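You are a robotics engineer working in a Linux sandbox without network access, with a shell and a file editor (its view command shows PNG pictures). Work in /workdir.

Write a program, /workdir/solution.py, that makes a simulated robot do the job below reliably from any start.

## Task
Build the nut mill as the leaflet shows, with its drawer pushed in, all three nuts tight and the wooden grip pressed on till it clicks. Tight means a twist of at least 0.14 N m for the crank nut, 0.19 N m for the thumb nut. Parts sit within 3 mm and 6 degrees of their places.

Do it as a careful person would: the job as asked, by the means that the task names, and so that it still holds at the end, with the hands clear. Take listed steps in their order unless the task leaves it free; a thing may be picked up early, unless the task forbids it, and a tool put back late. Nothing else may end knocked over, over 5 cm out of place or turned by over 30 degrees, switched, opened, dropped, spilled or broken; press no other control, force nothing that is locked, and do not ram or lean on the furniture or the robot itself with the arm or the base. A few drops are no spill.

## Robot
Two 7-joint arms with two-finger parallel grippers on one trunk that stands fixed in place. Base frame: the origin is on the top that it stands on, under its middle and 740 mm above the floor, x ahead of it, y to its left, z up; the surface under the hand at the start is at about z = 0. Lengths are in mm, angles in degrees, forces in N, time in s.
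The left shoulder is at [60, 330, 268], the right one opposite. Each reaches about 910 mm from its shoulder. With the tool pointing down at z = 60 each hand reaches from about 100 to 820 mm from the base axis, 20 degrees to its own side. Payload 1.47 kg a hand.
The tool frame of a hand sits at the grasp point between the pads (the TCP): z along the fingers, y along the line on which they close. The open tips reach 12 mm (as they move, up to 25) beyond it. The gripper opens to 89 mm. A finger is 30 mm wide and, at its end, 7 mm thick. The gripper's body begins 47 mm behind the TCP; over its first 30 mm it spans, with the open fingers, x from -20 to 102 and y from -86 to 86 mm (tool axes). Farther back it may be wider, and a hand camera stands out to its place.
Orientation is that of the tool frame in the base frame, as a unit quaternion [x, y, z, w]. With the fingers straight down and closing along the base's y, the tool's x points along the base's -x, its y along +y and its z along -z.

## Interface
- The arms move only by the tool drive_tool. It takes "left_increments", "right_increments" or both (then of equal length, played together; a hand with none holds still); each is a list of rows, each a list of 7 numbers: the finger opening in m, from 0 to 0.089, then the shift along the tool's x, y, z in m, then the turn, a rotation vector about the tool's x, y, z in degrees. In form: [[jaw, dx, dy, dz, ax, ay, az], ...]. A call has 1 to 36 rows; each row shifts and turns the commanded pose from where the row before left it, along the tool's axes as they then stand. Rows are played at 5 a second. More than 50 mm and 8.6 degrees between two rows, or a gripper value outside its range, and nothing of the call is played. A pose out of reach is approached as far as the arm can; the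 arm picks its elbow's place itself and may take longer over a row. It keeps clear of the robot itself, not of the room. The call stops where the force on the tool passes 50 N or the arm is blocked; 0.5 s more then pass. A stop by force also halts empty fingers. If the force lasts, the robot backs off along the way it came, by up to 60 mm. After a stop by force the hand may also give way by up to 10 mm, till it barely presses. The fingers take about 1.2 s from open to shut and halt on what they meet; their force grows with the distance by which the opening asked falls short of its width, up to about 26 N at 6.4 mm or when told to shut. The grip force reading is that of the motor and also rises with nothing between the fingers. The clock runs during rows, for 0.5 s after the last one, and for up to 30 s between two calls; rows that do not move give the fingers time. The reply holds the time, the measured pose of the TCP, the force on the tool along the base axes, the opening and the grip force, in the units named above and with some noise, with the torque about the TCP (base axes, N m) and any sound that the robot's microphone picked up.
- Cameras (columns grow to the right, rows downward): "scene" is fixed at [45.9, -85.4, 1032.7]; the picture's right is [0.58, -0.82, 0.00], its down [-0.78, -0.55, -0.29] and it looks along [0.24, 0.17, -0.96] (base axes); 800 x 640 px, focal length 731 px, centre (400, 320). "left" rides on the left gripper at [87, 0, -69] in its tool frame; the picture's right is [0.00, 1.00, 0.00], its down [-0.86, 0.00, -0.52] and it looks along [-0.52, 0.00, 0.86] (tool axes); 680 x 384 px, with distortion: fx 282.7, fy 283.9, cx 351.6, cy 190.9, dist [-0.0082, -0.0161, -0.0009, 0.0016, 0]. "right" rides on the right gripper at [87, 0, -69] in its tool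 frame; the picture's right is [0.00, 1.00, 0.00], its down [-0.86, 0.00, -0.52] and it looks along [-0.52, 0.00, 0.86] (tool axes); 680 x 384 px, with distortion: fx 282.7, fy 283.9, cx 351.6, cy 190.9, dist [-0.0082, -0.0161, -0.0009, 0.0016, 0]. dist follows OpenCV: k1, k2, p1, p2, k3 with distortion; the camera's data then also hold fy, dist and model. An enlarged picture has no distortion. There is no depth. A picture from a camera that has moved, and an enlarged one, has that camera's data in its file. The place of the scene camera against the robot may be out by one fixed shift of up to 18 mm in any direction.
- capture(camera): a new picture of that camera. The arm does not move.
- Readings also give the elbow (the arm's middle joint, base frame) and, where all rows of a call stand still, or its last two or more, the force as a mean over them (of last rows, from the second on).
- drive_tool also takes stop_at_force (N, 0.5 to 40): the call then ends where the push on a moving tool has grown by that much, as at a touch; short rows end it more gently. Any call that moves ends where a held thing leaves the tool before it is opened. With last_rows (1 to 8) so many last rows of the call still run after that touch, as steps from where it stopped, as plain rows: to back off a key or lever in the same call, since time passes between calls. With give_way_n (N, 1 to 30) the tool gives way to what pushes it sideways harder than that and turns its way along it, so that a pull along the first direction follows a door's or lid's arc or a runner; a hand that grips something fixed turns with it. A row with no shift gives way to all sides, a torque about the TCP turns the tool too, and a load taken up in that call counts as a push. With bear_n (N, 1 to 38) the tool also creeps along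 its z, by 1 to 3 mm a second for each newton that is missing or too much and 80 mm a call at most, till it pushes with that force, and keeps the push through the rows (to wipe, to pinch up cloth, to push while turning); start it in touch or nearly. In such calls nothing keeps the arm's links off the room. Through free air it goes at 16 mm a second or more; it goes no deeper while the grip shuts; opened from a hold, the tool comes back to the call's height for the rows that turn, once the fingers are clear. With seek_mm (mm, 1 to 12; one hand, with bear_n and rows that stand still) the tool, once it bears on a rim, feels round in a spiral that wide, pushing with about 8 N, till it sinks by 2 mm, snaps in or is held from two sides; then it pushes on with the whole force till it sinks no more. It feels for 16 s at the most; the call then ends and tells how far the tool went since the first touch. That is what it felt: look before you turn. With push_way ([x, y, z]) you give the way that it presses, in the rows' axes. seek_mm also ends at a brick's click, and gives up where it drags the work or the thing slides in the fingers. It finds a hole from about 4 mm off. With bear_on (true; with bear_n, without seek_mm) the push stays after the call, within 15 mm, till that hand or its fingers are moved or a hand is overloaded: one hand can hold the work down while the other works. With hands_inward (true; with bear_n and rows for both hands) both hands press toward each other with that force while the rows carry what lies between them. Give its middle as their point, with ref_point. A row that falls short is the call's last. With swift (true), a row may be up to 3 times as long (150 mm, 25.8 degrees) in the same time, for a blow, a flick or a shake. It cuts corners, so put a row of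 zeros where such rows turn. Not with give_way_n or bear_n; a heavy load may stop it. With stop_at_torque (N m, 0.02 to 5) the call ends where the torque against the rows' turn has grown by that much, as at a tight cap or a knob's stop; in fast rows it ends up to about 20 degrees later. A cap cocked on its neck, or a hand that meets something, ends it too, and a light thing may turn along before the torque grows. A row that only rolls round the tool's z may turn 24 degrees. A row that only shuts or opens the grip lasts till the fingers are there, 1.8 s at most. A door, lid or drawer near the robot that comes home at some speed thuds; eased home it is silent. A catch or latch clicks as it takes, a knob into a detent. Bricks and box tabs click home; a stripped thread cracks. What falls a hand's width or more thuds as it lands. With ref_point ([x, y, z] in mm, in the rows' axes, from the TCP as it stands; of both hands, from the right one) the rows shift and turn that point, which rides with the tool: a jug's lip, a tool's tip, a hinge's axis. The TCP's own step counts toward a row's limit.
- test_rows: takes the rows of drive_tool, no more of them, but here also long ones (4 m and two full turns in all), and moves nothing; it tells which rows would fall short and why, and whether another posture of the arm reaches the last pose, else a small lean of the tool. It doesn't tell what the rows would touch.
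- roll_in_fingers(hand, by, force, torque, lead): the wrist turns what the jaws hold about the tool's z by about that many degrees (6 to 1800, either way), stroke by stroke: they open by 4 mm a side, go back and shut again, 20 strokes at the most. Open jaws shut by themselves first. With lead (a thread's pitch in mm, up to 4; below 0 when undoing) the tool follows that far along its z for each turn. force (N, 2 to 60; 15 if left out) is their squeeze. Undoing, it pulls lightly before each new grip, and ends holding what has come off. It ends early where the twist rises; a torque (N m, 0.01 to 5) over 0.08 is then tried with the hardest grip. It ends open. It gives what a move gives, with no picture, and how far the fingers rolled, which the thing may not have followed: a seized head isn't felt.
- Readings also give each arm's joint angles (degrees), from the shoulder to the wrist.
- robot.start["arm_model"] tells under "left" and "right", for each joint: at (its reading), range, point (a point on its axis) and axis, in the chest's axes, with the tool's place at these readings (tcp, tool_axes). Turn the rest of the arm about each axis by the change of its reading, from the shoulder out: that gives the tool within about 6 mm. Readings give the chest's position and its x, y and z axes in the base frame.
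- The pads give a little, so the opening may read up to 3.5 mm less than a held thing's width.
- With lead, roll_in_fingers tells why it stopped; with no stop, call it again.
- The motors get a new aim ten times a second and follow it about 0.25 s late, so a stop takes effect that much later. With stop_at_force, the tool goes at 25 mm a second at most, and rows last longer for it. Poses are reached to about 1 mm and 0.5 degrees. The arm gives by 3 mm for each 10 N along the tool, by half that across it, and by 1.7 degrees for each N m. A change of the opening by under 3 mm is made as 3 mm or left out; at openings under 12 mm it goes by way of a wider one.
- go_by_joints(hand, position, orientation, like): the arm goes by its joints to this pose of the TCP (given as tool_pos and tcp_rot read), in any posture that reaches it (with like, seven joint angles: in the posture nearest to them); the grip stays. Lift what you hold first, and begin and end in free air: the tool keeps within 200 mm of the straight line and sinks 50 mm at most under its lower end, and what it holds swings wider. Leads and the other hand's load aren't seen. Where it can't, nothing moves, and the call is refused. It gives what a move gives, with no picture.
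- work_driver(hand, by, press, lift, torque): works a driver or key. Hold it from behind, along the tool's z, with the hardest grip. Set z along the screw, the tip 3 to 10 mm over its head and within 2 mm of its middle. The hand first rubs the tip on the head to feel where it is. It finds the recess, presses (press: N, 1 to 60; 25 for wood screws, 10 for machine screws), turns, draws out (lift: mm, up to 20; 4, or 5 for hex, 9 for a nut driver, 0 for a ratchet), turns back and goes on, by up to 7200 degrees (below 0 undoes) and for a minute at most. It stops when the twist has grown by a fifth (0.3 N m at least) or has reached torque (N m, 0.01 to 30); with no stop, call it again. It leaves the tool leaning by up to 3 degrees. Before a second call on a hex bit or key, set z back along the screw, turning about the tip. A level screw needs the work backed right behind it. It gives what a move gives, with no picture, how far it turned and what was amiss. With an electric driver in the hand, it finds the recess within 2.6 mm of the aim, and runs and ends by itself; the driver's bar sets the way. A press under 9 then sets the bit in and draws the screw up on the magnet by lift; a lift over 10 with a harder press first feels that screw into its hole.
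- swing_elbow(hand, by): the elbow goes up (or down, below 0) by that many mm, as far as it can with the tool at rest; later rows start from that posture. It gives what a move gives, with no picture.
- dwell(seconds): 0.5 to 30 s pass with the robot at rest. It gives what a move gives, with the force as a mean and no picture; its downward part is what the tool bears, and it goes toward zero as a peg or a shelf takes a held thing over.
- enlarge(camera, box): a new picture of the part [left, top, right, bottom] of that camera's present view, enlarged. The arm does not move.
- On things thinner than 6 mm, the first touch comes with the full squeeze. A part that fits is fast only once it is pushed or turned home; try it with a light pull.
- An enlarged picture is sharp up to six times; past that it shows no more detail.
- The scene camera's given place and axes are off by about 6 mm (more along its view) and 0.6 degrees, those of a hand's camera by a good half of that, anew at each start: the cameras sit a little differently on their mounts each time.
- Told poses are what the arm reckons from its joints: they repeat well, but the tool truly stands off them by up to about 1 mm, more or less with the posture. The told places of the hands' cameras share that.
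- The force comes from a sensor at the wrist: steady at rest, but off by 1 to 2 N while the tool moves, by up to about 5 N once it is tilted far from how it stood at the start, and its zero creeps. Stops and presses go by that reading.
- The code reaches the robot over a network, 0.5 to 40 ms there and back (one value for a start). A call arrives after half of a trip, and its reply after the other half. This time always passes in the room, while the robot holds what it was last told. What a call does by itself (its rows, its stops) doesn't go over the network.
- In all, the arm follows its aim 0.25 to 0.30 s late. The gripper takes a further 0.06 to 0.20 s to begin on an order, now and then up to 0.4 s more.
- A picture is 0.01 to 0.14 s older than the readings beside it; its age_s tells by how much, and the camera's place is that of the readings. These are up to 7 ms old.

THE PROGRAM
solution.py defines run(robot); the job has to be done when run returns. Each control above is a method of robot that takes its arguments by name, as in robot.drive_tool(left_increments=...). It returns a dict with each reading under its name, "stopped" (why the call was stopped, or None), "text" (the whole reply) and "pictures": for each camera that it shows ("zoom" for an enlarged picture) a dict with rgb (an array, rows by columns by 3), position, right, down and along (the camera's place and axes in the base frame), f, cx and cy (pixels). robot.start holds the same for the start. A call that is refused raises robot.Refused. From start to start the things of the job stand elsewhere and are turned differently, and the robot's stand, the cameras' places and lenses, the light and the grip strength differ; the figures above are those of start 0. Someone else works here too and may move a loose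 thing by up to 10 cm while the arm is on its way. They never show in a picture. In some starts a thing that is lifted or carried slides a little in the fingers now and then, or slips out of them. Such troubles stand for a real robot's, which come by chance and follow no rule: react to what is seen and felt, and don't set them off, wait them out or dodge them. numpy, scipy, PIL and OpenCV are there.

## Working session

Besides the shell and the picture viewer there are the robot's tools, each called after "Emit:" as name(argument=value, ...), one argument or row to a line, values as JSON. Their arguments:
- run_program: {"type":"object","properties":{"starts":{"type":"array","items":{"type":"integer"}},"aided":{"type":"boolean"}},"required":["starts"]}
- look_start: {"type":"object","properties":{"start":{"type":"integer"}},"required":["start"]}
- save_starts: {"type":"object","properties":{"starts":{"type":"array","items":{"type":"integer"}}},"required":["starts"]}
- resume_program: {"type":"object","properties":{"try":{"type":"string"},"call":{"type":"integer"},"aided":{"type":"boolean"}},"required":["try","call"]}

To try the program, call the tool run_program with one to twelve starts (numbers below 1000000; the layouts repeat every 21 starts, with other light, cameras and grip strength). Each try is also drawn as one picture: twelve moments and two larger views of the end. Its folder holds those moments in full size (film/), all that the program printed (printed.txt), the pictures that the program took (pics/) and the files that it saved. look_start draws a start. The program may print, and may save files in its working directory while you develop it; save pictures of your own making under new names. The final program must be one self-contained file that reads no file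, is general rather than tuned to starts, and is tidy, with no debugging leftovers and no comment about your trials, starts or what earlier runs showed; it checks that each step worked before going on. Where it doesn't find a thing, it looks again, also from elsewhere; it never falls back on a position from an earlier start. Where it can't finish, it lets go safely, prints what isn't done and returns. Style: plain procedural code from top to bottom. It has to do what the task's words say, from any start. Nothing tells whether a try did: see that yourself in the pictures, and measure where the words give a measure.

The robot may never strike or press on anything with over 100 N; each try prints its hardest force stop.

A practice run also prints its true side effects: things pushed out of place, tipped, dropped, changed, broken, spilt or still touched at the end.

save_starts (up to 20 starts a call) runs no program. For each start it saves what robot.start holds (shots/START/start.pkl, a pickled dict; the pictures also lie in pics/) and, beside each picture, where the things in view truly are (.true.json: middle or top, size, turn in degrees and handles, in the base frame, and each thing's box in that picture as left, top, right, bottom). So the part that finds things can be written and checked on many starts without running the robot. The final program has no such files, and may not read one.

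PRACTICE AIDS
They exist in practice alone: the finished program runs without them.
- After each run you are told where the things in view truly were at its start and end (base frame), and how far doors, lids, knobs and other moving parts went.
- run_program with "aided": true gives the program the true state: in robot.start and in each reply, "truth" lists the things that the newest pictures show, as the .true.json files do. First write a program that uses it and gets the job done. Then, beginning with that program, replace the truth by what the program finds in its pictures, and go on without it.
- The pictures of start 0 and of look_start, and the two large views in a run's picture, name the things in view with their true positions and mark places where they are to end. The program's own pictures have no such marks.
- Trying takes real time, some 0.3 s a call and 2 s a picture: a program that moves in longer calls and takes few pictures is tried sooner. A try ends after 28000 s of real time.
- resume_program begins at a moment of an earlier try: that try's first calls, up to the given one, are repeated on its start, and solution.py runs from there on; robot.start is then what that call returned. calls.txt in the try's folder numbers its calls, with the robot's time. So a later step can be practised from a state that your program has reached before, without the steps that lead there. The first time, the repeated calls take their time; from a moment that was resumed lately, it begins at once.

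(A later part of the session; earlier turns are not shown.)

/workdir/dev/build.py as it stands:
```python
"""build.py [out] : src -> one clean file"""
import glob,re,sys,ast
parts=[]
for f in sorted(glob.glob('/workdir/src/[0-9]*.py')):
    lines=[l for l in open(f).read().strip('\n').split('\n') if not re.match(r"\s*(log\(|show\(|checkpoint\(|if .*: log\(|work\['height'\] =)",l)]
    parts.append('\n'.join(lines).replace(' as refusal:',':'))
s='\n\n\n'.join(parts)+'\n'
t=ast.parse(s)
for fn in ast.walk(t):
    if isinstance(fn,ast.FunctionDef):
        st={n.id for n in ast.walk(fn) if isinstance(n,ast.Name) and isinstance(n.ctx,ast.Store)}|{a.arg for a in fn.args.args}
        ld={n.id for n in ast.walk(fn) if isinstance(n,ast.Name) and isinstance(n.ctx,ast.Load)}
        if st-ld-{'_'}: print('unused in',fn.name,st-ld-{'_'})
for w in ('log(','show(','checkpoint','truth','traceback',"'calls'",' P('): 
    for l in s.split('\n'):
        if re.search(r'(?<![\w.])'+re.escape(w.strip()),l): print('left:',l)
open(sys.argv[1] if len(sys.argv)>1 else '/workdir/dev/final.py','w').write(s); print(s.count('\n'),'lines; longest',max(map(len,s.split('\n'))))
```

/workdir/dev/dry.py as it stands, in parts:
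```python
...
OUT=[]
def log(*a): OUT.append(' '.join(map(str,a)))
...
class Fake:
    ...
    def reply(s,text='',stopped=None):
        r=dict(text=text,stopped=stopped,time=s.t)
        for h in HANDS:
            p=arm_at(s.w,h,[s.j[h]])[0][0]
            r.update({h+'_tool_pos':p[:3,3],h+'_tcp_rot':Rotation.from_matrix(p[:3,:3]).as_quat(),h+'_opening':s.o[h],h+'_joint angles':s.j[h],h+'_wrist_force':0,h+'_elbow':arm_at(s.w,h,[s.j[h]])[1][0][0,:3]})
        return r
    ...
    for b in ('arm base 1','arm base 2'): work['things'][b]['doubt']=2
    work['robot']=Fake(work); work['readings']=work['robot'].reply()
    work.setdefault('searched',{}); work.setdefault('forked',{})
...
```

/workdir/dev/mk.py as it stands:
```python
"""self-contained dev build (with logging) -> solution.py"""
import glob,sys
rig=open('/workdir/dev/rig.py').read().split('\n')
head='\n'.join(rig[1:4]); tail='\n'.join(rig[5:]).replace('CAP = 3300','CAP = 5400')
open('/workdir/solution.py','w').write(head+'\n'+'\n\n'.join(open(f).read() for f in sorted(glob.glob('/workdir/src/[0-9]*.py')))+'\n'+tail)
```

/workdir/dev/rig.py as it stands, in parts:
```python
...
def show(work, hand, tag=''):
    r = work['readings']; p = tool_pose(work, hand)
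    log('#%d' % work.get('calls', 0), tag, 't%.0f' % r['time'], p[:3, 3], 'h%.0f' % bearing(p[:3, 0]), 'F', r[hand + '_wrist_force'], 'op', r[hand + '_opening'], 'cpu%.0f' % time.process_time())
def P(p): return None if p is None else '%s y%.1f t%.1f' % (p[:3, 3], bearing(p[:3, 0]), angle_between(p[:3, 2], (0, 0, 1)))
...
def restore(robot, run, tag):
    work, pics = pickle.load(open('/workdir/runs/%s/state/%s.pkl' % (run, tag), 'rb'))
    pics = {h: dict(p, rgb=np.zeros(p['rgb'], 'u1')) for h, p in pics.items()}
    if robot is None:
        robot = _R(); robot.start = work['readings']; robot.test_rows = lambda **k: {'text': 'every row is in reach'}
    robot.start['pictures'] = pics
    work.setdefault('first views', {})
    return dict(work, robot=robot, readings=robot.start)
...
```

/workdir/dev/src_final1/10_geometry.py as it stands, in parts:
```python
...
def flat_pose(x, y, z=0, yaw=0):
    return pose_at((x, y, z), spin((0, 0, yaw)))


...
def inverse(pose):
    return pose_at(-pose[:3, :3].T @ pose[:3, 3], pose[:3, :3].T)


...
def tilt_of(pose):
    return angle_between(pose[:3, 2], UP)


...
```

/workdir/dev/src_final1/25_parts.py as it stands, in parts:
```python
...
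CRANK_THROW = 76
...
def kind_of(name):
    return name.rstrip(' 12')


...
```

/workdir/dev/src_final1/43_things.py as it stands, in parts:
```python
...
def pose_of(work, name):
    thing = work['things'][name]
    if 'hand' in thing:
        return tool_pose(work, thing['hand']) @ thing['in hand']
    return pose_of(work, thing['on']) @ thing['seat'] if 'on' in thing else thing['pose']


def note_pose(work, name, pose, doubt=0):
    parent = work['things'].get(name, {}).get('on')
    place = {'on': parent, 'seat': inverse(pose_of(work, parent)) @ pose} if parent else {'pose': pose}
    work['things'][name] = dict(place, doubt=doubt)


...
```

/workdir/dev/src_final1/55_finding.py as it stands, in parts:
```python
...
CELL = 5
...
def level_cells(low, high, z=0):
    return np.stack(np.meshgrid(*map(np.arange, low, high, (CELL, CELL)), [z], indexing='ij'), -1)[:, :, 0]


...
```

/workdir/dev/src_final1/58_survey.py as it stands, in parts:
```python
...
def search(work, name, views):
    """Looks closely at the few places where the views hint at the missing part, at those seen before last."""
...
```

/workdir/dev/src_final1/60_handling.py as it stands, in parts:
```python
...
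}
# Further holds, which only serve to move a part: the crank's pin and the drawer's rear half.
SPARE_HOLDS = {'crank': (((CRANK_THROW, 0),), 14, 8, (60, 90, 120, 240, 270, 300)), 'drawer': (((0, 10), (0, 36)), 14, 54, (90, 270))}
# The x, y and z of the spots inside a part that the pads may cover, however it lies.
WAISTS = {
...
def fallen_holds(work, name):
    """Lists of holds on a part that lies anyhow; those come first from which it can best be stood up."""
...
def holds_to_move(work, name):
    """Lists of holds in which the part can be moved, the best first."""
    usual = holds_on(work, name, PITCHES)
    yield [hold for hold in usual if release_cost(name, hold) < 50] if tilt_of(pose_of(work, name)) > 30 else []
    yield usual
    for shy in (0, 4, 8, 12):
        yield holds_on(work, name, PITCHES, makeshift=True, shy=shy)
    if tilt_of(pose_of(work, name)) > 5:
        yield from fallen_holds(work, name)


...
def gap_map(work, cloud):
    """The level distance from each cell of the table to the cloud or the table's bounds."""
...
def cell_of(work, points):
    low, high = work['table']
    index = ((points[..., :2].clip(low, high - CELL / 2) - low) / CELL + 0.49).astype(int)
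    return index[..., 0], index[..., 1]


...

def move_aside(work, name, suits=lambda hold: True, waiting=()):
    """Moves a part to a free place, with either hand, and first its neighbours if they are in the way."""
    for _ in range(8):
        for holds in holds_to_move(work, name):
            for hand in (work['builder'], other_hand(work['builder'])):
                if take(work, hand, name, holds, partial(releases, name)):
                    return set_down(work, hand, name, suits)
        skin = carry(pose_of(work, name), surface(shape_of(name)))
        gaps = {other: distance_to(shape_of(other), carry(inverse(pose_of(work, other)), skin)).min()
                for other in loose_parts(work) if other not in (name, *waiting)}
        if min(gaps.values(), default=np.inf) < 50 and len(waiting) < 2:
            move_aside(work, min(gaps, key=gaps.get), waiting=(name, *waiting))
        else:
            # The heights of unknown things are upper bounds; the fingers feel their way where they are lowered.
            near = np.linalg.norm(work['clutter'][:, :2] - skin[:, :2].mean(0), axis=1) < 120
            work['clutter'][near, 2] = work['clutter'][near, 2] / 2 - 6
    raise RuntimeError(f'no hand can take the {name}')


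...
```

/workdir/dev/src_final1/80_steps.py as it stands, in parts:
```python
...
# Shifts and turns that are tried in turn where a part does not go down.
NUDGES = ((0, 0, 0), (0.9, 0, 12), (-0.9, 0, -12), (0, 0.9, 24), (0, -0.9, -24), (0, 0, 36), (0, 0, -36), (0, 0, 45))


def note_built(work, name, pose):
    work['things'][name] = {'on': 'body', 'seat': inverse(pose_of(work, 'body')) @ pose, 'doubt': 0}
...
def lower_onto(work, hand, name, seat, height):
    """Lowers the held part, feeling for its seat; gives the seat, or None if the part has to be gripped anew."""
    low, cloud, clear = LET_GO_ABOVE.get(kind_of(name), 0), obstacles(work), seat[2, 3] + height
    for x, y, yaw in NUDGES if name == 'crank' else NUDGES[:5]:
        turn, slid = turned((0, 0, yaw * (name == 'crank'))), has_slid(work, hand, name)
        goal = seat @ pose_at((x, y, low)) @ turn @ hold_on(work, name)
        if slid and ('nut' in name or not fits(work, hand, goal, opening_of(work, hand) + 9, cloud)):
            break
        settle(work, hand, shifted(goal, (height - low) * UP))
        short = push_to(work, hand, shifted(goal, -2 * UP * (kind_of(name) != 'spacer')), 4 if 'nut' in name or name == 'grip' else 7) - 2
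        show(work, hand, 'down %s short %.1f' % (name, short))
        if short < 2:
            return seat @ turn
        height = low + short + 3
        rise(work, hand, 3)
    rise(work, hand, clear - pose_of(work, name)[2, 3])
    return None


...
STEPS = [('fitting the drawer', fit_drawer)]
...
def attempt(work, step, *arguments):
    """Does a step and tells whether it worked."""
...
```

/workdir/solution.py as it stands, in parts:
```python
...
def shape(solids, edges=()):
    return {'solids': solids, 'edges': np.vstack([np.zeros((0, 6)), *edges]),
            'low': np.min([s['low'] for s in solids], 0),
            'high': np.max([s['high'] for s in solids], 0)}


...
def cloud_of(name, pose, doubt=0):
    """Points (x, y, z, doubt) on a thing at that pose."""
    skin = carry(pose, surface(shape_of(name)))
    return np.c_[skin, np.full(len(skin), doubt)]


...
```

```bash
cd /workdir; cat > dev/t41.py <<'E'
import glob,re,collections
for f in sorted(glob.glob('/workdir/runs/0[4-5]*/log.txt')):
    L=open(f).read().splitlines()
    for i,l in enumerate(L):
        m=re.search(r' down (thumb nut|crank nut)( \d)? short (-?[\d.]+)',l)
        if m and 'set down' not in l and float(m.group(3))>(-0.4 if m.group(1)=='thumb nut' else 0.7):
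            print('==',f.split('/')[3]); print('  ',l[:150])
            n=0
            for l2 in L[i+1:i+40]:
                if 'rolled' in l2: n+=1
                if ('rolled' in l2 and n<3) or 'MISHAP' in l2 or 'seated' in l2: print('     ',re.sub(r'rolled \[[^\]]*\]','rolled',l2)[:150], n)
                if 'MISHAP' in l2 or 'seated' in l2: break
E
python dev/t41.py
```

```text
== 040_start44
   #435 down thumb nut 1 short 0.5 t503 [377.7 505.1 173.4] h118 F [-0.8, 0.2, 0.1] op 26.1 cpu96
      #436 rolled t511 [377.8 504.9 172.9] h-32 F [0.2, -0.5, 0.3] op 39.3 cpu96 1
      #438 rolled t524 [377.6 505.9 172.3] h-32 F [-0.1, -0.8, 0.3] op 39.3 cpu96 2
         seated thumb nut 1 [ 0.  -0.  -0.8] tilt 0.0 0.74 1.00 16
== 040_start45
   #827 down thumb nut 2 short 2.2 t997 [532.6 386.9 174.8] h89 F [-1.0, 0.1, 1.4] op 26.0 cpu135
      #843 rolled t1018 [532.6 385.7 173.8] h-61 F [-1.1, -0.1, 0.8] op 38.9 cpu135 1
      #846 rolled t1031 [533.2 386.2 173.3] h-61 F [-0.5, -0.1, 0.9] op 38.9 cpu135 2
         seated thumb nut 2 [-0.5 -0.   1.3] tilt 0.0 0.17 0.00 3
== 040_start45
   #835 down thumb nut 2 short 2.1 t1004 [530.9 387.  174.7] h89 F [-0.6, 0.1, 1.3] op 26.0 cpu135
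      #843 rolled t1018 [532.6 385.7 173.8] h-61 F [-1.1, -0.1, 0.8] op 38.9 cpu135 1
      #846 rolled t1031 [533.2 386.2 173.3] h-61 F [-0.5, -0.1, 0.9] op 38.9 cpu135 2
         seated thumb nut 2 [-0.5 -0.   1.3] tilt 0.0 0.17 0.00 3
== 040_start45
   #842 down thumb nut 2 short 2.0 t1010 [532.9 385.9 174.6] h89 F [-1.0, 0.3, 1.0] op 26.0 cpu135
      #843 rolled t1018 [532.6 385.7 173.8] h-61 F [-1.1, -0.1, 0.8] op 38.9 cpu135 1
      #846 rolled t1031 [533.2 386.2 173.3] h-61 F [-0.5, -0.1, 0.9] op 38.9 cpu135 2
         seated thumb nut 2 [-0.5 -0.   1.3] tilt 0.0 0.17 0.00 3
== 043_start71
   #784 down thumb nut 2 short 1.7 t1157 [401.9  38.5 175.1] h41 F [0.6, -0.8, 0.2] op 25.6 cpu274
      #785 rolled t1165 [400.6  37.9 173.6] h-109 F [-0.2, -0.5, 0.4] op 38.9 cpu274 1
      #788 rolled t1179 [400.9  37.8 173.4] h-109 F [0.1, -0.6, -0.1] op 38.9 cpu274 2
         seated thumb nut 2 [ 0.1 -0.4 -0.5] tilt 0.0 0.79 1.00 17
== 043_start71
   #1117 down crank nut short 2.6 t1705 [344.9  55.6 208.4] h43 F [-0.3, -0.4, 0.4] op 22.0 cpu320
      #1140 rolled t1741 [344.5  55.6 204.4] h-107 F [-0.5, -0.6, 0.5] op 32.8 cpu321 1
      #1144 rolled t1756 [346.6  55.8 203.7] h-108 F [-0.5, -0.9, 0.4] op 32.8 cpu321 2
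         seated crank nut [ 0.2  0.4 -3.1] tilt 0.0 0.43 1.00 15
== 043_start75
   #1101 down thumb nut 1 short 1.2 t1506 [496.6 417.7 173.9] h94 F [0.6, -0.3, -1.0] op 26.1 cpu493
      #1102 rolled t1513 [496.3 417.7 172.5] h-56 F [1.0, -0.7, -0.5] op 39.3 cpu493 1
      #1104 rolled t1526 [495.9 418.  172. ] h-56 F [0.9, -0.7, -0.5] op 39.3 cpu494 2
         seated thumb nut 1 [-0.4  0.  -0.5] tilt 0.0 0.71 1.00 17
== 044_start101
   #634 down thumb nut 2 short 0.8 t1026 [370.   41.7 173.7] h22 F [-0.3, 0.4, -0.6] op 25.6 cpu275
      #635 rolled t1034 [369.6  42.3 172.4] h-129 F [-0.2, 0.3, -0.3] op 38.7 cpu275 1
      #641 rolled t1051 [369.9  43.  171.4] h-128 F [-0.1, 0.2, -0.3] op 38.4 cpu275 2
         seated thumb nut 2 [ 0.4 -0.3  0.9] tilt 0.0 0.63 1.00 16
== 045_start109
   #470 down thumb nut 1 short 0.2 t566 [330.9 466.6 173.2] h87 F [0.4, 0.3, -0.1] op 25.6 cpu96
      #471 rolled t574 [331.  466.2 173. ] h-63 F [0.5, 0.1, 0.4] op 38.8 cpu96 1
      #473 rolled t587 [331.1 465.3 173.1] h-63 F [0.7, 0.2, -0.2] op 38.4 cpu96 2
         seated thumb nut 1 [ 0.  -0.  -2.1] tilt 0.0 0.51 1.00 16
== 045_start109
   #553 down thumb nut 2 short 0.6 t834 [392.1 565.2 173.4] h118 F [-0.8, 0.9, -0.4] op 26.0 cpu99
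      #554 rolled t842 [392.3 565.  173.6] h-32 F [0.2, 0.1, 0.1] op 39.1 cpu99 1
      #556 rolled t855 [392.2 564.4 172.9] h-31 F [0.0, 0.4, -0.2] op 39.1 cpu99 2
         seated thumb nut 2 [ 0.4 -0.3 -1.2] tilt 0.0 0.72 1.00 16
== 045_start124
   #511 down thumb nut 2 short 0.9 t773 [378.4 311.8 173.5] h73 F [-0.4, 0.0, 0.1] op 26.0 cpu90
      #512 rolled t781 [378.6 311.1 172.6] h-77 F [-0.1, -0.2, 0.5] op 39.3 cpu90 1
      #514 rolled t794 [378.3 312.1 172. ] h-77 F [-0.5, -0.2, 0.6] op 39.3 cpu90 2
         seated thumb nut 2 [-0.1  0.  -0.8] tilt 0.0 0.72 1.00 17
== 052_start127
   #519 down thumb nut 2 short 1.8 t732 [399.8   9.7 175.1] h30 F [0.4, -0.9, 0.4] op 26.0 cpu76
      #520 rolled t740 [400.1  10.3 173.1] h-120 F [0.3, -1.0, 0.1] op 39.2 cpu76 1
      #526 rolled t757 [400.4  11.7 172.4] h-120 F [0.4, -1.2, 0.2] op 38.8 cpu76 2
         seated thumb nut 2 [ 0.8  0.4 -0. ] tilt 0.0 0.68 1.00 16
== 052_start129
   #754 down crank nut short 1.8 t1234 [455.7 351.7 207.9] h82 F [-0.1, -0.1, 0.2] op 21.6 cpu84
      #767 rolled t1260 [454.7 351.2 207.2] h-68 F [0.0, 0.0, 0.3] op 32.8 cpu85 1
      #769 rolled t1273 [454.8 352.2 206.5] h-68 F [0.4, -0.3, 0.4] op 33.8 cpu85 2
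         seated crank nut [-0.3 -0.3 -2. ] tilt 0.0 0.49 1.00 16
== 052_start136
   #689 down thumb nut 2 short 0.6 t1034 [459.4 187.8 173. ] h53 F [0.5, -0.3, 0.0] op 25.9 cpu104
      #690 rolled t1041 [459.4 187.6 172. ] h-97 F [0.6, -0.4, 0.6] op 39.1 cpu104 1
      #692 rolled t1054 [458.5 187.  171.9] h-97 F [0.6, -0.3, 0.7] op 38.9 cpu104 2
         seated thumb nut 2 [ 0.  -0.  -0.7] tilt 0.0 0.80 1.00 19
== 052_start142
   #545 down thumb nut 2 short 0.3 t789 [349.2 388.8 173.4] h84 F [-0.1, 0.5, 0.7] op 25.9 cpu100
      #546 rolled t797 [349.3 387.1 173.2] h-66 F [0.2, 0.2, 0.2] op 39.1 cpu100 1
      #551 rolled t813 [349.  387.2 172.6] h-66 F [0.1, 0.2, 0.2] op 38.9 cpu100 2
         seated thumb nut 2 [-0.  -0.  -0.9] tilt 0.0 0.82 1.00 17
== 052_start142
   #814 down crank nut short 2.0 t1278 [385.9 342.6 207. ] h74 F [0.9, -0.9, 1.2] op 21.6 cpu129
      #830 rolled t1306 [385.  342.9 206.1] h-76 F [0.6, -0.8, 1.2] op 32.9 cpu130 1
      #832 rolled t1320 [384.7 342.8 205.9] h-76 F [0.8, -0.8, 1.2] op 32.9 cpu130 2
         seated crank nut [-0.3 -1.5 -1.8] tilt 0.0 0.64 1.00 16
== 054_start149
   #576 down thumb nut 2 short 0.9 t861 [402.  391.7 173.5] h87 F [-0.5, 0.1, -0.6] op 25.9 cpu176
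      #577 rolled t869 [402.2 391.5 173.8] h-63 F [-0.1, 0.4, 0.0] op 39.1 cpu176 1
      #582 rolled t885 [401.8 392.3 173.7] h-63 F [0.0, 0.4, 0.4] op 39.1 cpu176 2
         seated thumb nut 2 [-0.3  0.  -0.6] tilt 0.0 0.77 1.00 17
== 054_start161
   #631 down thumb nut 2 short 0.3 t891 [288.9 474.9 173. ] h112 F [-0.8, -0.1, 0.0] op 25.9 cpu144
      #632 rolled t899 [288.2 475.4 173.6] h-38 F [0.2, -0.1, 0.3] op 39.0 cpu144 1
      #635 rolled t913 [287.6 476.1 173.2] h-38 F [0.1, -0.4, 0.2] op 39.0 cpu144 2
         seated thumb nut 2 [-0.5 -0.2 11. ] tilt 0.0 0.00 1.00 16
== 054_start163
   #1078 down crank nut short 2.0 t1616 [386.3 336.2 208.2] h57 F [-0.6, 0.8, 0.6] op 22.0 cpu235
      #1096 rolled t1647 [385.8 336.5 208.3] h-93 F [-0.3, 0.2, 0.1] op 34.0 cpu237 1
      #1102 rolled t1664 [385.3 337.2 208. ] h-93 F [-0.3, 0.2, 0.2] op 34.0 cpu237 2
         seated crank nut [-0.5 -0.3  0. ] tilt 0.0 0.58 1.00 16
== 054_start166
   #390 down thumb nut 1 short 0.5 t470 [392.  205.1 172.5] h57 F [-0.2, 0.2, -0.5] op 26.0 cpu91
      #391 rolled t478 [391.4 204.7 172.6] h-93 F [-0.1, 0.2, 0.1] op 39.2 cpu91 1
      #394 rolled t492 [391.5 204.  172.3] h-93 F [0.0, 0.1, 0.1] op 38.8 cpu91 2
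         seated thumb nut 1 [ 0.1 -0.1 -0.9] tilt 0.0 0.86 1.00 17
== 057_start172
   #567 down thumb nut 2 short 0.6 t818 [338.3 521.  173.8] h100 F [-0.8, 1.0, 0.0] op 25.2 cpu112
      #568 rolled t826 [337.6 521.3 173.1] h-50 F [-0.1, 0.5, 0.0] op 38.5 cpu112 1
      #570 rolled t839 [337.4 521.2 172.7] h-50 F [0.3, 0.5, -0.2] op 38.5 cpu112 2
         seated thumb nut 2 [ 0.2 -0.9 -0. ] tilt 0.0 0.77 1.00 16
== 057_start178
   #605 down thumb nut 2 short 0.1 t937 [459.  188.3 172.8] h53 F [-0.9, 0.0, -0.2] op 25.8 cpu124
      #606 rolled t945 [458.1 186.6 172.9] h-97 F [0.3, -0.1, 0.0] op 39.1 cpu124 1
      #611 rolled t961 [457.8 187.  171.9] h-98 F [0.5, -0.4, -0.1] op 39.1 cpu124 2
         seated thumb nut 2 [-0.7 -0.6 -2. ] tilt 0.0 0.58 1.00 16
== 057_start186
   #515 down thumb nut 1 short 0.1 t583 [289.4  25.8 173.2] h9 F [-0.4, 1.0, -0.6] op 25.2 cpu142
      #516 rolled t591 [289.3  25.9 172.8] h-141 F [-0.3, 0.4, 0.2] op 38.4 cpu142 1
      #518 rolled t604 [289.7  26.5 173.2] h-141 F [-0.5, 0.3, 0.0] op 38.4 cpu142 2
         seated thumb nut 1 [ 0. -0. -0.] tilt 0.0 0.64 1.00 18
```

```bash
cd /workdir; cat > dev/e90.py <<'E'
import sys; sys.path.insert(0,'/workdir/dev'); from ed import *
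sub('''# Further holds, which only serve to move a part: the crank's pin and the drawer's rear half.
SPARE_HOLDS = {'crank': (((CRANK_THROW, 0),), 14, 8, (60, 90, 120, 240, 270, 300)), 'drawer': (((0, 10), (0, 36)), 14, 54, (90, 270))}
''','''# Further holds, which only serve to move a part: the crank's pin, the drawer's rear half and the bar's ends.
SPARE_HOLDS = {
    'crank': (((CRANK_THROW, 0),), 14, 8, (60, 90, 120, 240, 270, 300)),
    'drawer': (((0, 10), (0, 36)), 14, 54, (90, 270)),
    'bar': (((0, 0), (-25, 0), (25, 0), (-40, 0), (40, 0)), 1.5, 24, (0, 180)),
}
''')
sub('''    if tilt_of(pose_of(work, name)) > 5:
        yield from fallen_holds(work, name)
''','''    yield from fallen_holds(work, name)
''')
sub('''            # The heights of unknown things are upper bounds; the fingers feel their way where they are lowered.
            near = np.linalg.norm(work['clutter'][:, :2] - skin[:, :2].mean(0), axis=1) < 120
            work['clutter'][near, 2] = work['clutter'][near, 2] / 2 - 6
''','''            discount_clutter(work, skin.mean(0))
''')
sub('''def move_aside(work, name,''','''def discount_clutter(work, place):
    """Lowers the heights of unknown things round a place, as they are upper bounds; not beside tall ones, which may tip."""
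    clutter, tall = work['clutter'], work['first clutter'][work['first clutter'][:, 2] > 60]
    near = (np.linalg.norm(clutter[:, :2] - place[:2], axis=1) < 120) & (gap_map(work, tall)[cell_of(work, clutter)] > 30)
    clutter[near, 2] = clutter[near, 2] / 2 - 6


def move_aside(work, name,''')
sub('''NUDGES = ((0, 0, 0), (0.9, 0, 12), (-0.9, 0, -12), (0, 0.9, 24), (0, -0.9, -24), (0, 0, 36), (0, 0, -36), (0, 0, 45))
''','''NUDGES = ((0, 0, 0), (0.9, 0, 12), (-0.9, 0, -12), (0, 0.9, 24), (0, -0.9, -24), (0, 0, 36), (0, 0, -36), (0, 0, 45))
# A nut that stops higher than this over its let-go height is perched on the end of its thread.
PERCHED = {'thumb nut': -0.4, 'crank nut': 0.7}
''')
sub('''    for x, y, yaw in NUDGES if name == 'crank' else NUDGES[:5]:
''','''    for count, (x, y, yaw) in enumerate(NUDGES if name == 'crank' else NUDGES[:6]):
''')
sub('''        if short < 2:
            return seat @ turn
''','''        if short < (PERCHED.get(kind_of(name), 2) if count < 5 else 2):
            return seat @ turn
''')
E
python dev/e90.py; python dev/lint.py; python dev/mk.py; ls runs/057_start167/state runs/054_start146/state 2>/dev/null | head -40; ls runs | grep -E "start(104|125|146|167|83|62|41|20)$"
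```

```text
unused [] dups set() lines 2881
```

```bash
cd /workdir; ls runs/057_start179/state runs/057_start186/state; cat runs/058_start209/printed.txt | head -30; python - <<'E'
import sys
src=open('/workdir/dev/dry.py').read()
exec(src.split("if __name__=='__main__':")[0])
import glob
for f in sorted(glob.glob('/workdir/runs/05[247]*/state/step6.pkl')):
    run=f.split('/')[3]
    w=restore(None,run,'step6')
    print(run,int(run.split('start')[1])%21,w['builder'],P(pose_of(w,'body')),P(pose_of(w,'board')))
E
```

```text
runs/057_start179/state:
mishap159.pkl
mishap256.pkl
mishap340.pkl
mishap437.pkl
mishap533.pkl
mishap631.pkl
mishap729.pkl
step1.pkl

runs/057_start186/state:
mishap223.pkl
step1.pkl
step10.pkl
step11.pkl
step12.pkl
step13.pkl
step14.pkl
step15.pkl
step16.pkl
step2.pkl
step3.pkl
step4.pkl
step5.pkl
step6.pkl
step7.pkl
step8.pkl
step9.pkl
At 602 s: the bar has slipped out of the left hand.
At 701 s: the bar has slipped out of the left hand.
At 822 s: no hand can take the bar.
At 868 s: no hand can take the bar.
At 904 s: no hand can take the bar.
At 942 s: no hand can take the bar.
At 986 s: no hand can take the bar.
Not done: fitting the bar, fitting the thumb nut 1, fitting the thumb nut 2, fitting the bush, fitting the collar, fitting the crank, fitting the crank nut, fitting the grip, pressing the grip on, turning the crank to its place
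052_start126 0 left [353.7  49.8   0. ] y-11.0 t0.0 [ 466.  -148.6    0. ] y-92.9 t0.0
052_start127 1 left [399.8  69.4   0. ] y-89.7 t0.0 [ 373.7 -129.6    0. ] y-93.6 t0.0
052_start128 2 left [390.  449.3  -0. ] y-77.8 t0.0 [443.8 212.6  -0. ] y-90.8 t0.0
052_start129 3 left [453.9 352.3  -0. ] y8.8 t0.0 [ 437.9 -142.    -0. ] y-97.0 t0.0
052_start135 9 left [444.9 173.7   0. ] y-83.8 t0.0 [407.1 -35.5  -0. ] y-83.8 t0.0
052_start136 10 left [450.9 245.3   0. ] y-82.5 t0.0 [386.7  34.7   0. ] y-102.0 t0.0
052_start137 11 left [398.8  72.   -0. ] y-109.3 t0.0 [ 438.  -170.1    0. ] y-84.1 t0.0
052_start140 14 left [344.7 469.1   0. ] y170.9 t0.0 [398.  285.2  -0. ] y-89.9 t0.0
052_start141 15 left [331.2 471.9   0. ] y-92.5 t0.0 [448.9 234.1  -0. ] y-90.1 t0.0
052_start142 16 left [386.4 342.6   0. ] y129.4 t0.0 [435.6  49.7   0. ] y-96.7 t0.0
052_start143 17 left [325.2  80.8   0. ] y-38.4 t0.0 [ 455.1 -182.8   -0. ] y-92.3 t0.0
054_start147 0 left [352.7  50.8   0. ] y-10.6 t0.0 [ 467.7 -148.3   -0. ] y-92.7 t0.0
054_start148 1 left [399.8  68.1   0. ] y-89.7 t0.0 [ 374.4 -129.7   -0. ] y-93.6 t0.0
054_start149 2 left [390.  448.4   0. ] y-78.0 t0.0 [443.3 212.5  -0. ] y-90.8 t0.0
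054_start150 3 left [484.2 376.1  -0. ] y-5.2 t0.0 [ 437.3 -141.3   -0. ] y-97.0 t0.0
054_start156 9 left [445.3 173.2   0. ] y-84.0 t0.0 [406.6 -36.7   0. ] y-84.0 t0.0
054_start158 11 left [400.2  73.7   0. ] y-109.6 t0.0 [ 438.8 -170.7    0. ] y-84.3 t0.0
054_start161 14 left [345.2 467.6   0. ] y171.9 t0.0 [399.1 285.6  -0. ] y-90.0 t0.0
054_start162 15 left [332.8 476.    0. ] y-94.3 t0.0 [447.8 234.4   0. ] y-90.0 t0.0
054_start163 16 left [384.7 340.1   0. ] y126.8 t0.0 [436.   48.6  -0. ] y-96.9 t0.0
054_start164 17 left [324.1  81.5   0. ] y-37.7 t0.0 [ 455.2 -183.4    0. ] y-92.3 t0.0
054_start166 19 left [380.2 261.3   0. ] y101.9 t0.0 [441.4 -39.6  -0. ] y-84.2 t0.0
057_start170 2 left [390.5 449.3   0. ] y-77.9 t0.0 [444.  212.8  -0. ] y-90.7 t0.0
057_start172 4 left [384.7 487.9   0. ] y144.8 t0.0 [464.3 238.5   0. ] y-91.7 t0.0
057_start173 5 left [416.1 494.    0. ] y164.5 t0.0 [421.8 287.2  -0. ] y-95.8 t0.0
057_start174 6 left [401.9 348.    0. ] y-92.5 t0.0 [434.5 136.7  -0. ] y-92.2 t0.0
057_start175 7 left [334.1 512.2   0. ] y-174.4 t0.0 [394.7 191.8  -0. ] y-88.4 t0.0
057_start176 8 left [346.8  57.2  -0. ] y-20.2 t0.0 [ 421.5 -166.     0. ] y-93.5 t0.0
057_start178 10 left [451.  244.8  -0. ] y-82.5 t0.0 [386.5  34.9   0. ] y-102.0 t0.0
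057_start180 12 left [436.7 413.2   0. ] y-175.4 t0.0 [447.6 234.7   0. ] y-89.8 t0.0
057_start181 13 left [459.1 309.3  -0. ] y164.4 t0.0 [ 452.8 -157.3   -0. ] y-71.9 t0.0
057_start186 18 left [234.7  46.3   0. ] y159.5 t0.0 [418.9  25.9  -0. ] y-88.1 t0.0
```

```bash
cd /workdir; cat > dev/t42.py <<'E'
src=open('/workdir/dev/dry.py').read()
exec(src.split("if __name__=='__main__':")[0])
for RUN in sys.argv[1:]:
    work=restore(None,RUN,'step6'); TAG='x'
    work['robot']=Fake(work); work['readings']=work['robot'].reply()
    rel=inverse(flat_pose(442,-168,0,-83))@flat_pose(484,-170,7.5,-26)
    del work['things']['bar']
    note_pose(work,'bar',pose_of(work,'board')@rel,1)
    work['tried'].add('bar')
    OUT.clear(); t=time.process_time()
    attempt(work,make_safe)
    print(RUN,attempt(work,STEPS[6][1]),STEPS[6][0],time.process_time()-t)
    print('\n'.join(l[:150] for l in OUT if 'gripped' in l or 'down' in l or 'MISH' in l))
E
timeout 200 python dev/t42.py 057_start176 & timeout 200 python dev/t42.py 054_start158 ; wait
```

```text
054_start158 True fitting the bar 3.3616694550000004
#351 gripped bar t12 [ 516.2 -192.    33.8] h-27 F 0 op 24.000000000000014 cpu2
#358 set down bar short -4.0 [255. -80.   0.] y-65.0 t0.0 t20 [ 271.9 -116.3   22.3] h-65 F 0 op 24.000000000000014 cpu2
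#365 gripped bar t26 [255.  -80.   26.3] h-65 F 0 op 24.000000000000014 cpu2
#372 down bar short -2.0 t35 [400.2  73.7 148.3] h-110 F 0 op 24.000000000000014 cpu4
057_start176 True fitting the bar 5.966209779000001
#313 gripped bar t12 [ 476.4 -186.    37.5] h-37 F 0 op 24.00000000000002 cpu2
#327 set down bar short -4.0 [320. 295.   0.] y55.0 t0.0 t25 [330.  309.2  26. ] h55 F 0 op 24.00000000000002 cpu5
#334 gripped bar t33 [320.  295.   26.3] h55 F 0 op 24.000000000000078 cpu5
#341 down bar short -2.0 t42 [346.8  57.2 148.3] h-20 F 0 op 24.000000000000078 cpu6
```

```bash
cd /workdir; cat > dev/t43.py <<'E'
src=open('/workdir/dev/dry.py').read()
exec(src.split("if __name__=='__main__':")[0])
for RUN in ('057_start176','054_start147','057_start186'):
    work=restore(None,RUN,'step6'); c=work['clutter']; f=work['first clutter']
    if len(c):
        b=c.copy(); discount_clutter(work,c[len(c)//2,:3]); print(RUN,len(c),(f[:,2]>60).sum(),(b[:,2]!=c[:,2]).sum())
work['first clutter']=np.zeros((0,4)); b=c.copy(); discount_clutter(work,c[len(c)//2,:3]); print((b[:,2]!=c[:,2]).sum())
work['clutter']=np.zeros((0,4)); discount_clutter(work,np.array([300.,0,0])); print('ok')
E
(timeout 200 python dev/dry.py 044_start84 fresh; timeout 60 python dev/t43.py) & timeout 200 python dev/dry.py 044_start99 fresh; wait
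```

```text
044_start99 OK missing [] sim 477 cpu 28 moved ['crank', 'grip'] drags 1 noroute 0 slow [] []
044_start84 OK missing [] sim 510 cpu 35 moved ['crank', 'grip'] drags 1 noroute 3 slow [] []
057_start176 11391 3104 449
054_start147 9976 2943 419
057_start186 13007 3849 387
2804
ok
```

```bash
cd /workdir; python dev/build.py /workdir/solution.py; cat > dev/t44.py <<'E'
src=open('/workdir/dev/dry.py').read()
exec(src.split("if __name__=='__main__':")[0])
ims=[]
for RUN in ('057_start176','054_start147','057_start186','057_start172'):
    work=restore(None,RUN,'step1'); f=work['first clutter']
    im=np.full((400,640,3),255,np.uint8)
    for x,y,z,_ in f[np.argsort(f[:,2])]:
        col=(0,0,255) if z>60 else (0,170,255) if z>25 else (170,170,170)
        cv2.circle(im,(int(380-y/2.2),int(370-x/2.2)),2,col,-1)
    for n in work['things']:
        if 'hand' in work['things'][n]: continue
        for x,y,z,_ in cloud_of(n,pose_of(work,n))[::3]: cv2.circle(im,(int(380-y/2.2),int(370-x/2.2)),1,(200,80,0),-1)
    sc=cv2.imread('/workdir/runs/%s/film/00_0s.png'%RUN); sc=cv2.resize(sc,(int(sc.shape[1]*400/sc.shape[0]),400))
    ims.append(np.hstack([im,sc]))
cv2.imwrite('/workdir/dev/m.png',np.vstack(ims))
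E
python dev/t44.py
```

```text
2867 lines; longest 149
```

View /workdir/dev/m.png

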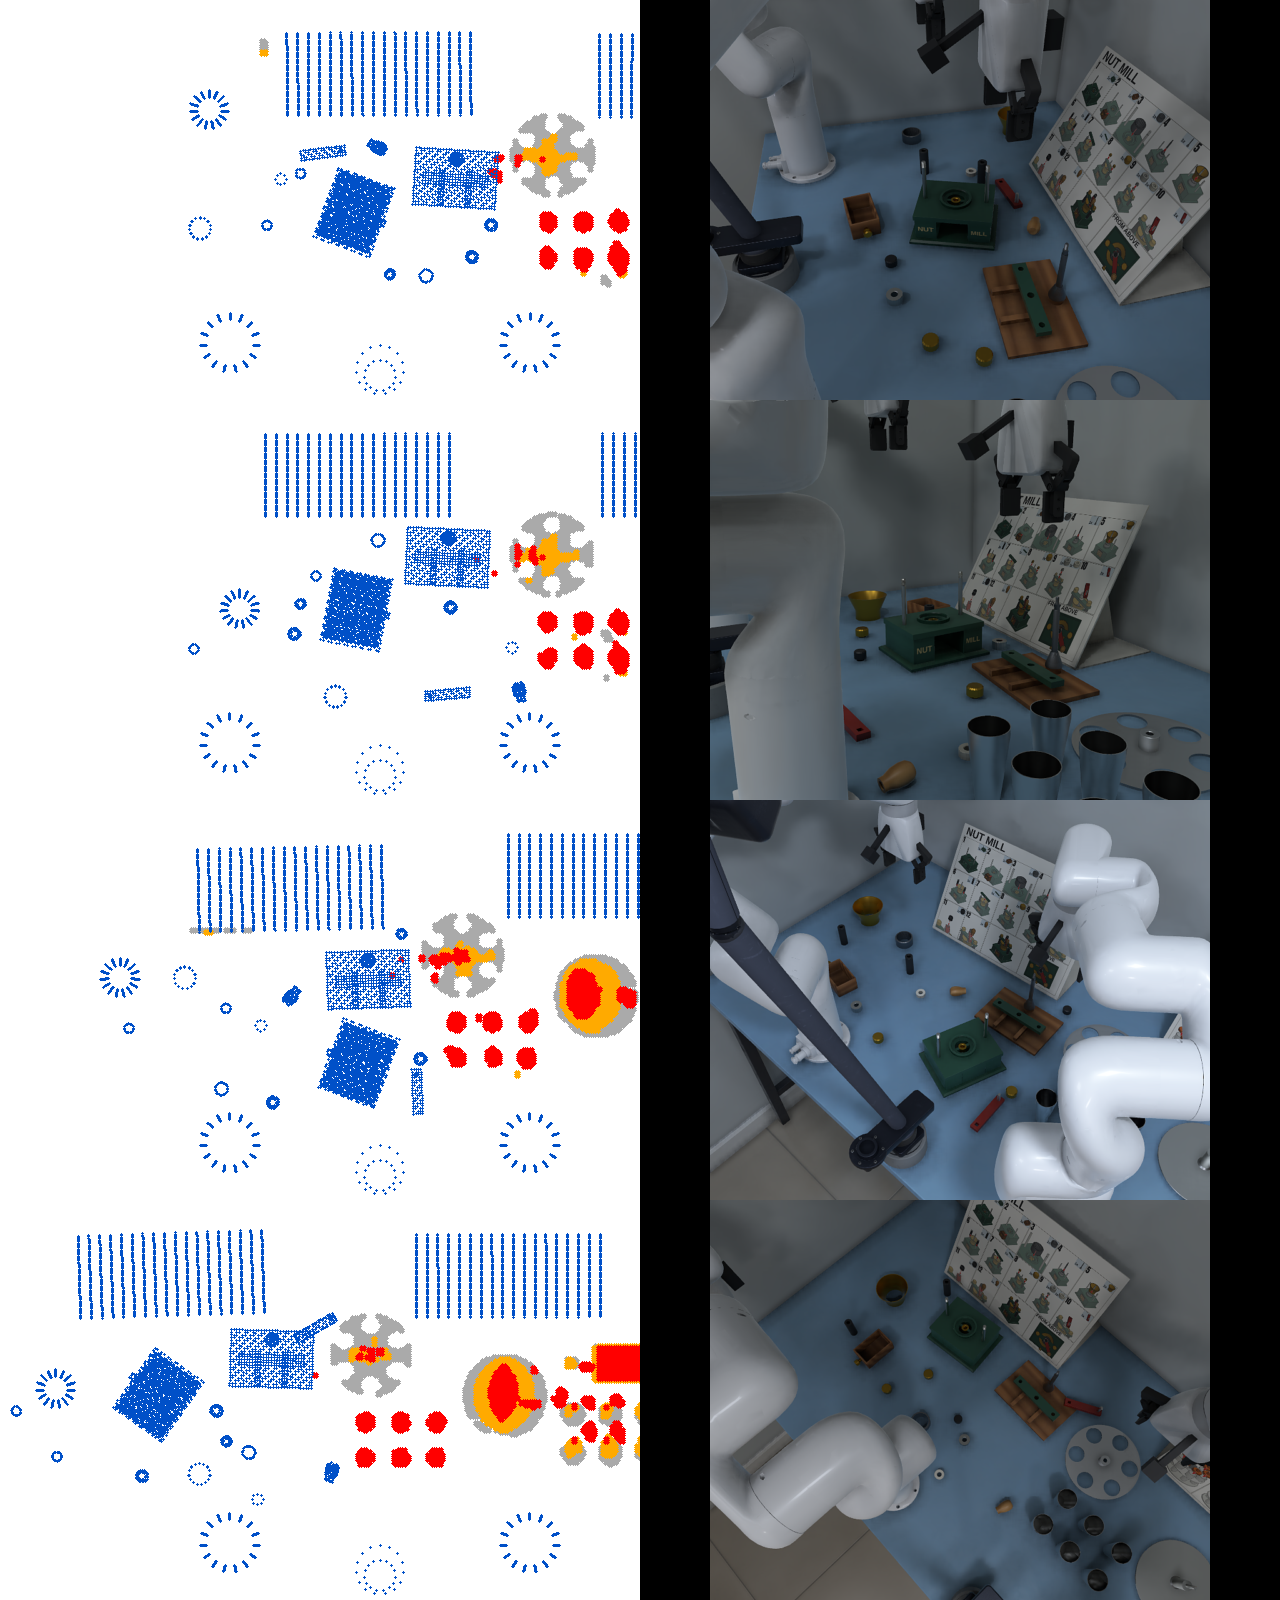

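```bash
cd /workdir; grep -n "^CELL" src/*; cat > dev/e91.py <<'E'
import sys; sys.path.insert(0,'/workdir/dev'); from ed import *
fn('discount_clutter','''
def discount_clutter(work, place):
    """Lowers the heights of unknown things round a place, as they are upper bounds; not beside broad, tall ones, which may tip."""
    clutter, first = work['clutter'], work['first clutter']
    low = cv2.dilate(np.uint8(gap_map(work, first[first[:, 2] > 60]) > 0), np.ones((5, 5)))
    gaps = cv2.distanceTransform(low, cv2.DIST_L2, 5)[cell_of(work, clutter)] * CELL
    near = (np.linalg.norm(clutter[:, :2] - place[:2], axis=1) < 120) & (gaps > 35)
    clutter[near, 2] = clutter[near, 2] / 2 - 6
''')
E
python dev/e91.py; python dev/lint.py; python dev/mk.py; cat > dev/t45.py <<'E'
src=open('/workdir/dev/dry.py').read()
exec(src.split("if __name__=='__main__':")[0])
ims=[]
for RUN in ('057_start176','054_start147','057_start186','057_start172'):
    work=restore(None,RUN,'step1'); f=work['clutter']; b=f.copy()
    for c in level_cells(*work['table'])[::20,::20].reshape(-1,3): discount_clutter(work,c)
    im=np.full((400,640,3),255,np.uint8)
    for i in np.argsort(b[:,2]):
        x,y,z,_=b[i]
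        col=((0,0,255) if z>60 else (0,170,255)) if f[i,2]==z else ((0,160,0) if z>60 else (190,190,190))
        cv2.circle(im,(int(380-y/2.2),int(370-x/2.2)),2,col,-1)
    ims.append(im)
work['first clutter']=np.zeros((0,4)); discount_clutter(work,c); work['clutter']=np.zeros((0,4)); discount_clutter(work,c)
cv2.imwrite('/workdir/dev/m.png',np.vstack([np.hstack(ims[:2]),np.hstack(ims[2:])]))
E
python dev/t45.py
```

```text
src/55_finding.py:5:CELL = 5
unused [] dups set() lines 2883/workdir/src/60_handling.py:294: RuntimeWarning: overflow encountered in multiply
  gaps = cv2.distanceTransform(low, cv2.DIST_L2, 5)[cell_of(work, clutter)] * CELL
```

View /workdir/dev/m.png

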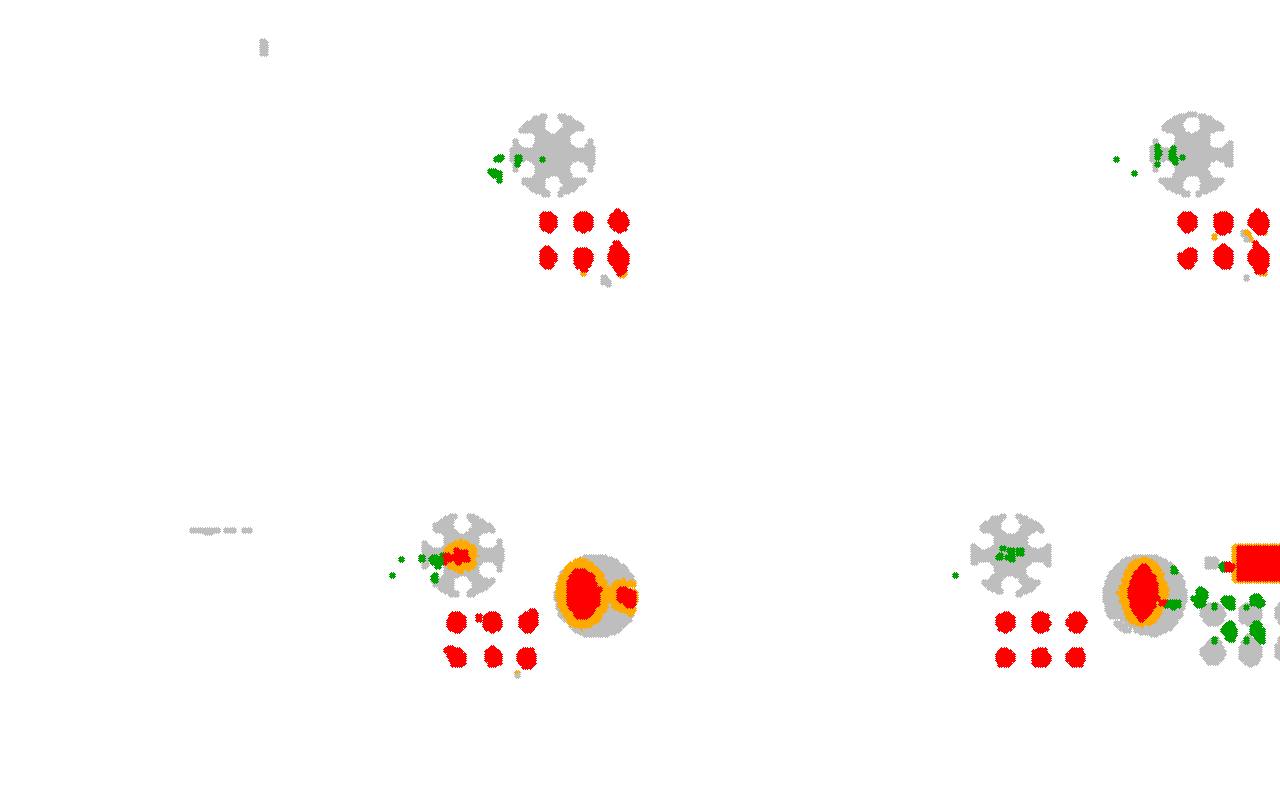

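```bash
cd /workdir; cat > dev/e92.py <<'E'
import sys; sys.path.insert(0,'/workdir/dev'); from ed import *
sub('''[cell_of(work, clutter)] * CELL
''','''[cell_of(work, clutter)]
''')
sub('''& (gaps > 35)
''','''& (gaps > 35 / CELL)
''')
E
python dev/e92.py; python dev/lint.py; python dev/mk.py; python dev/t45.py & timeout 200 python dev/dry.py 044_start86 fresh; wait; python dev/build.py /workdir/solution.py; python -m py_compile solution.py; grep -c "log(\|show(\|checkpoint" solution.py; diff dev/solution_final1.py solution.py; rm -rf dev/src_final2; cp -r src dev/src_final2; cp solution.py dev/solution_final2.py
```

```text
unused [] dups set() lines 2883
044_start86 OK missing [] sim 475 cpu 48 moved ['grip', 'collar', 'crank'] drags 0 noroute 1 slow ['drawer 20'] []
2869 lines; longest 149
3
1848,1849c1848,1853
< # Further holds, which only serve to move a part: the crank's pin and the drawer's rear half.
< SPARE_HOLDS = {'crank': (((CRANK_THROW, 0),), 14, 8, (60, 90, 120, 240, 270, 300)), 'drawer': (((0, 10), (0, 36)), 14, 54, (90, 270))}
---
> # Further holds, which only serve to move a part: the crank's pin, the drawer's rear half and the bar's ends.
> SPARE_HOLDS = {
>     'crank': (((CRANK_THROW, 0),), 14, 8, (60, 90, 120, 240, 270, 300)),
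>     'drawer': (((0, 10), (0, 36)), 14, 54, (90, 270)),
>     'bar': (((0, 0), (-25, 0), (25, 0), (-40, 0), (40, 0)), 1.5, 24, (0, 180)),
> }
1974,1975c1978
<     if tilt_of(pose_of(work, name)) > 5:
<         yield from fallen_holds(work, name)
---
>     yield from fallen_holds(work, name)
2109a2113,2121
> def discount_clutter(work, place):
>     """Lowers the heights of unknown things round a place, as they are upper bounds; not beside broad, tall ones, which may tip."""
>     clutter, first = work['clutter'], work['first clutter']
>     low = cv2.dilate(np.uint8(gap_map(work, first[first[:, 2] > 60]) > 0), np.ones((5, 5)))
>     gaps = cv2.distanceTransform(low, cv2.DIST_L2, 5)[cell_of(work, clutter)]
>     near = (np.linalg.norm(clutter[:, :2] - place[:2], axis=1) < 120) & (gaps > 35 / CELL)
>     clutter[near, 2] = clutter[near, 2] / 2 - 6
> 
> 
2123,2125c2135
<             # The heights of unknown things are upper bounds; the fingers feel their way where they are lowered.
<             near = np.linalg.norm(work['clutter'][:, :2] - skin[:, :2].mean(0), axis=1) < 120
<             work['clutter'][near, 2] = work['clutter'][near, 2] / 2 - 6
---
>             discount_clutter(work, skin.mean(0))
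2371a2382,2383
> # A nut that stops higher than this over its let-go height is perched on the end of its thread.
> PERCHED = {'thumb nut': -0.4, 'crank nut': 0.7}
2537c2549
<     for x, y, yaw in NUDGES if name == 'crank' else NUDGES[:5]:
---
>     for count, (x, y, yaw) in enumerate(NUDGES if name == 'crank' else NUDGES[:6]):
2544c2556
<         if short < 2:
---
>         if short < (PERCHED.get(kind_of(name), 2) if count < 5 else 2):
```

```bash
cd /workdir; grep -n "log(\|show(\|checkpoint" solution.py
```

```text
530:    tones = np.log(cv2.blur(rgb, (5, 5))[::4, ::4].reshape(-1, 3) + 1.0)
542:        red, green, blue = np.moveaxis(np.log(cv2.GaussianBlur(view['rgb'] / view['light'], (0, 0), 0.7) + 0.03), -1, 0)
2517:        return np.linalg.norm(tool[:3, 3] - over[:3, 3]) / 130 - np.log(shown) + strain / 5 + slant / 15
```

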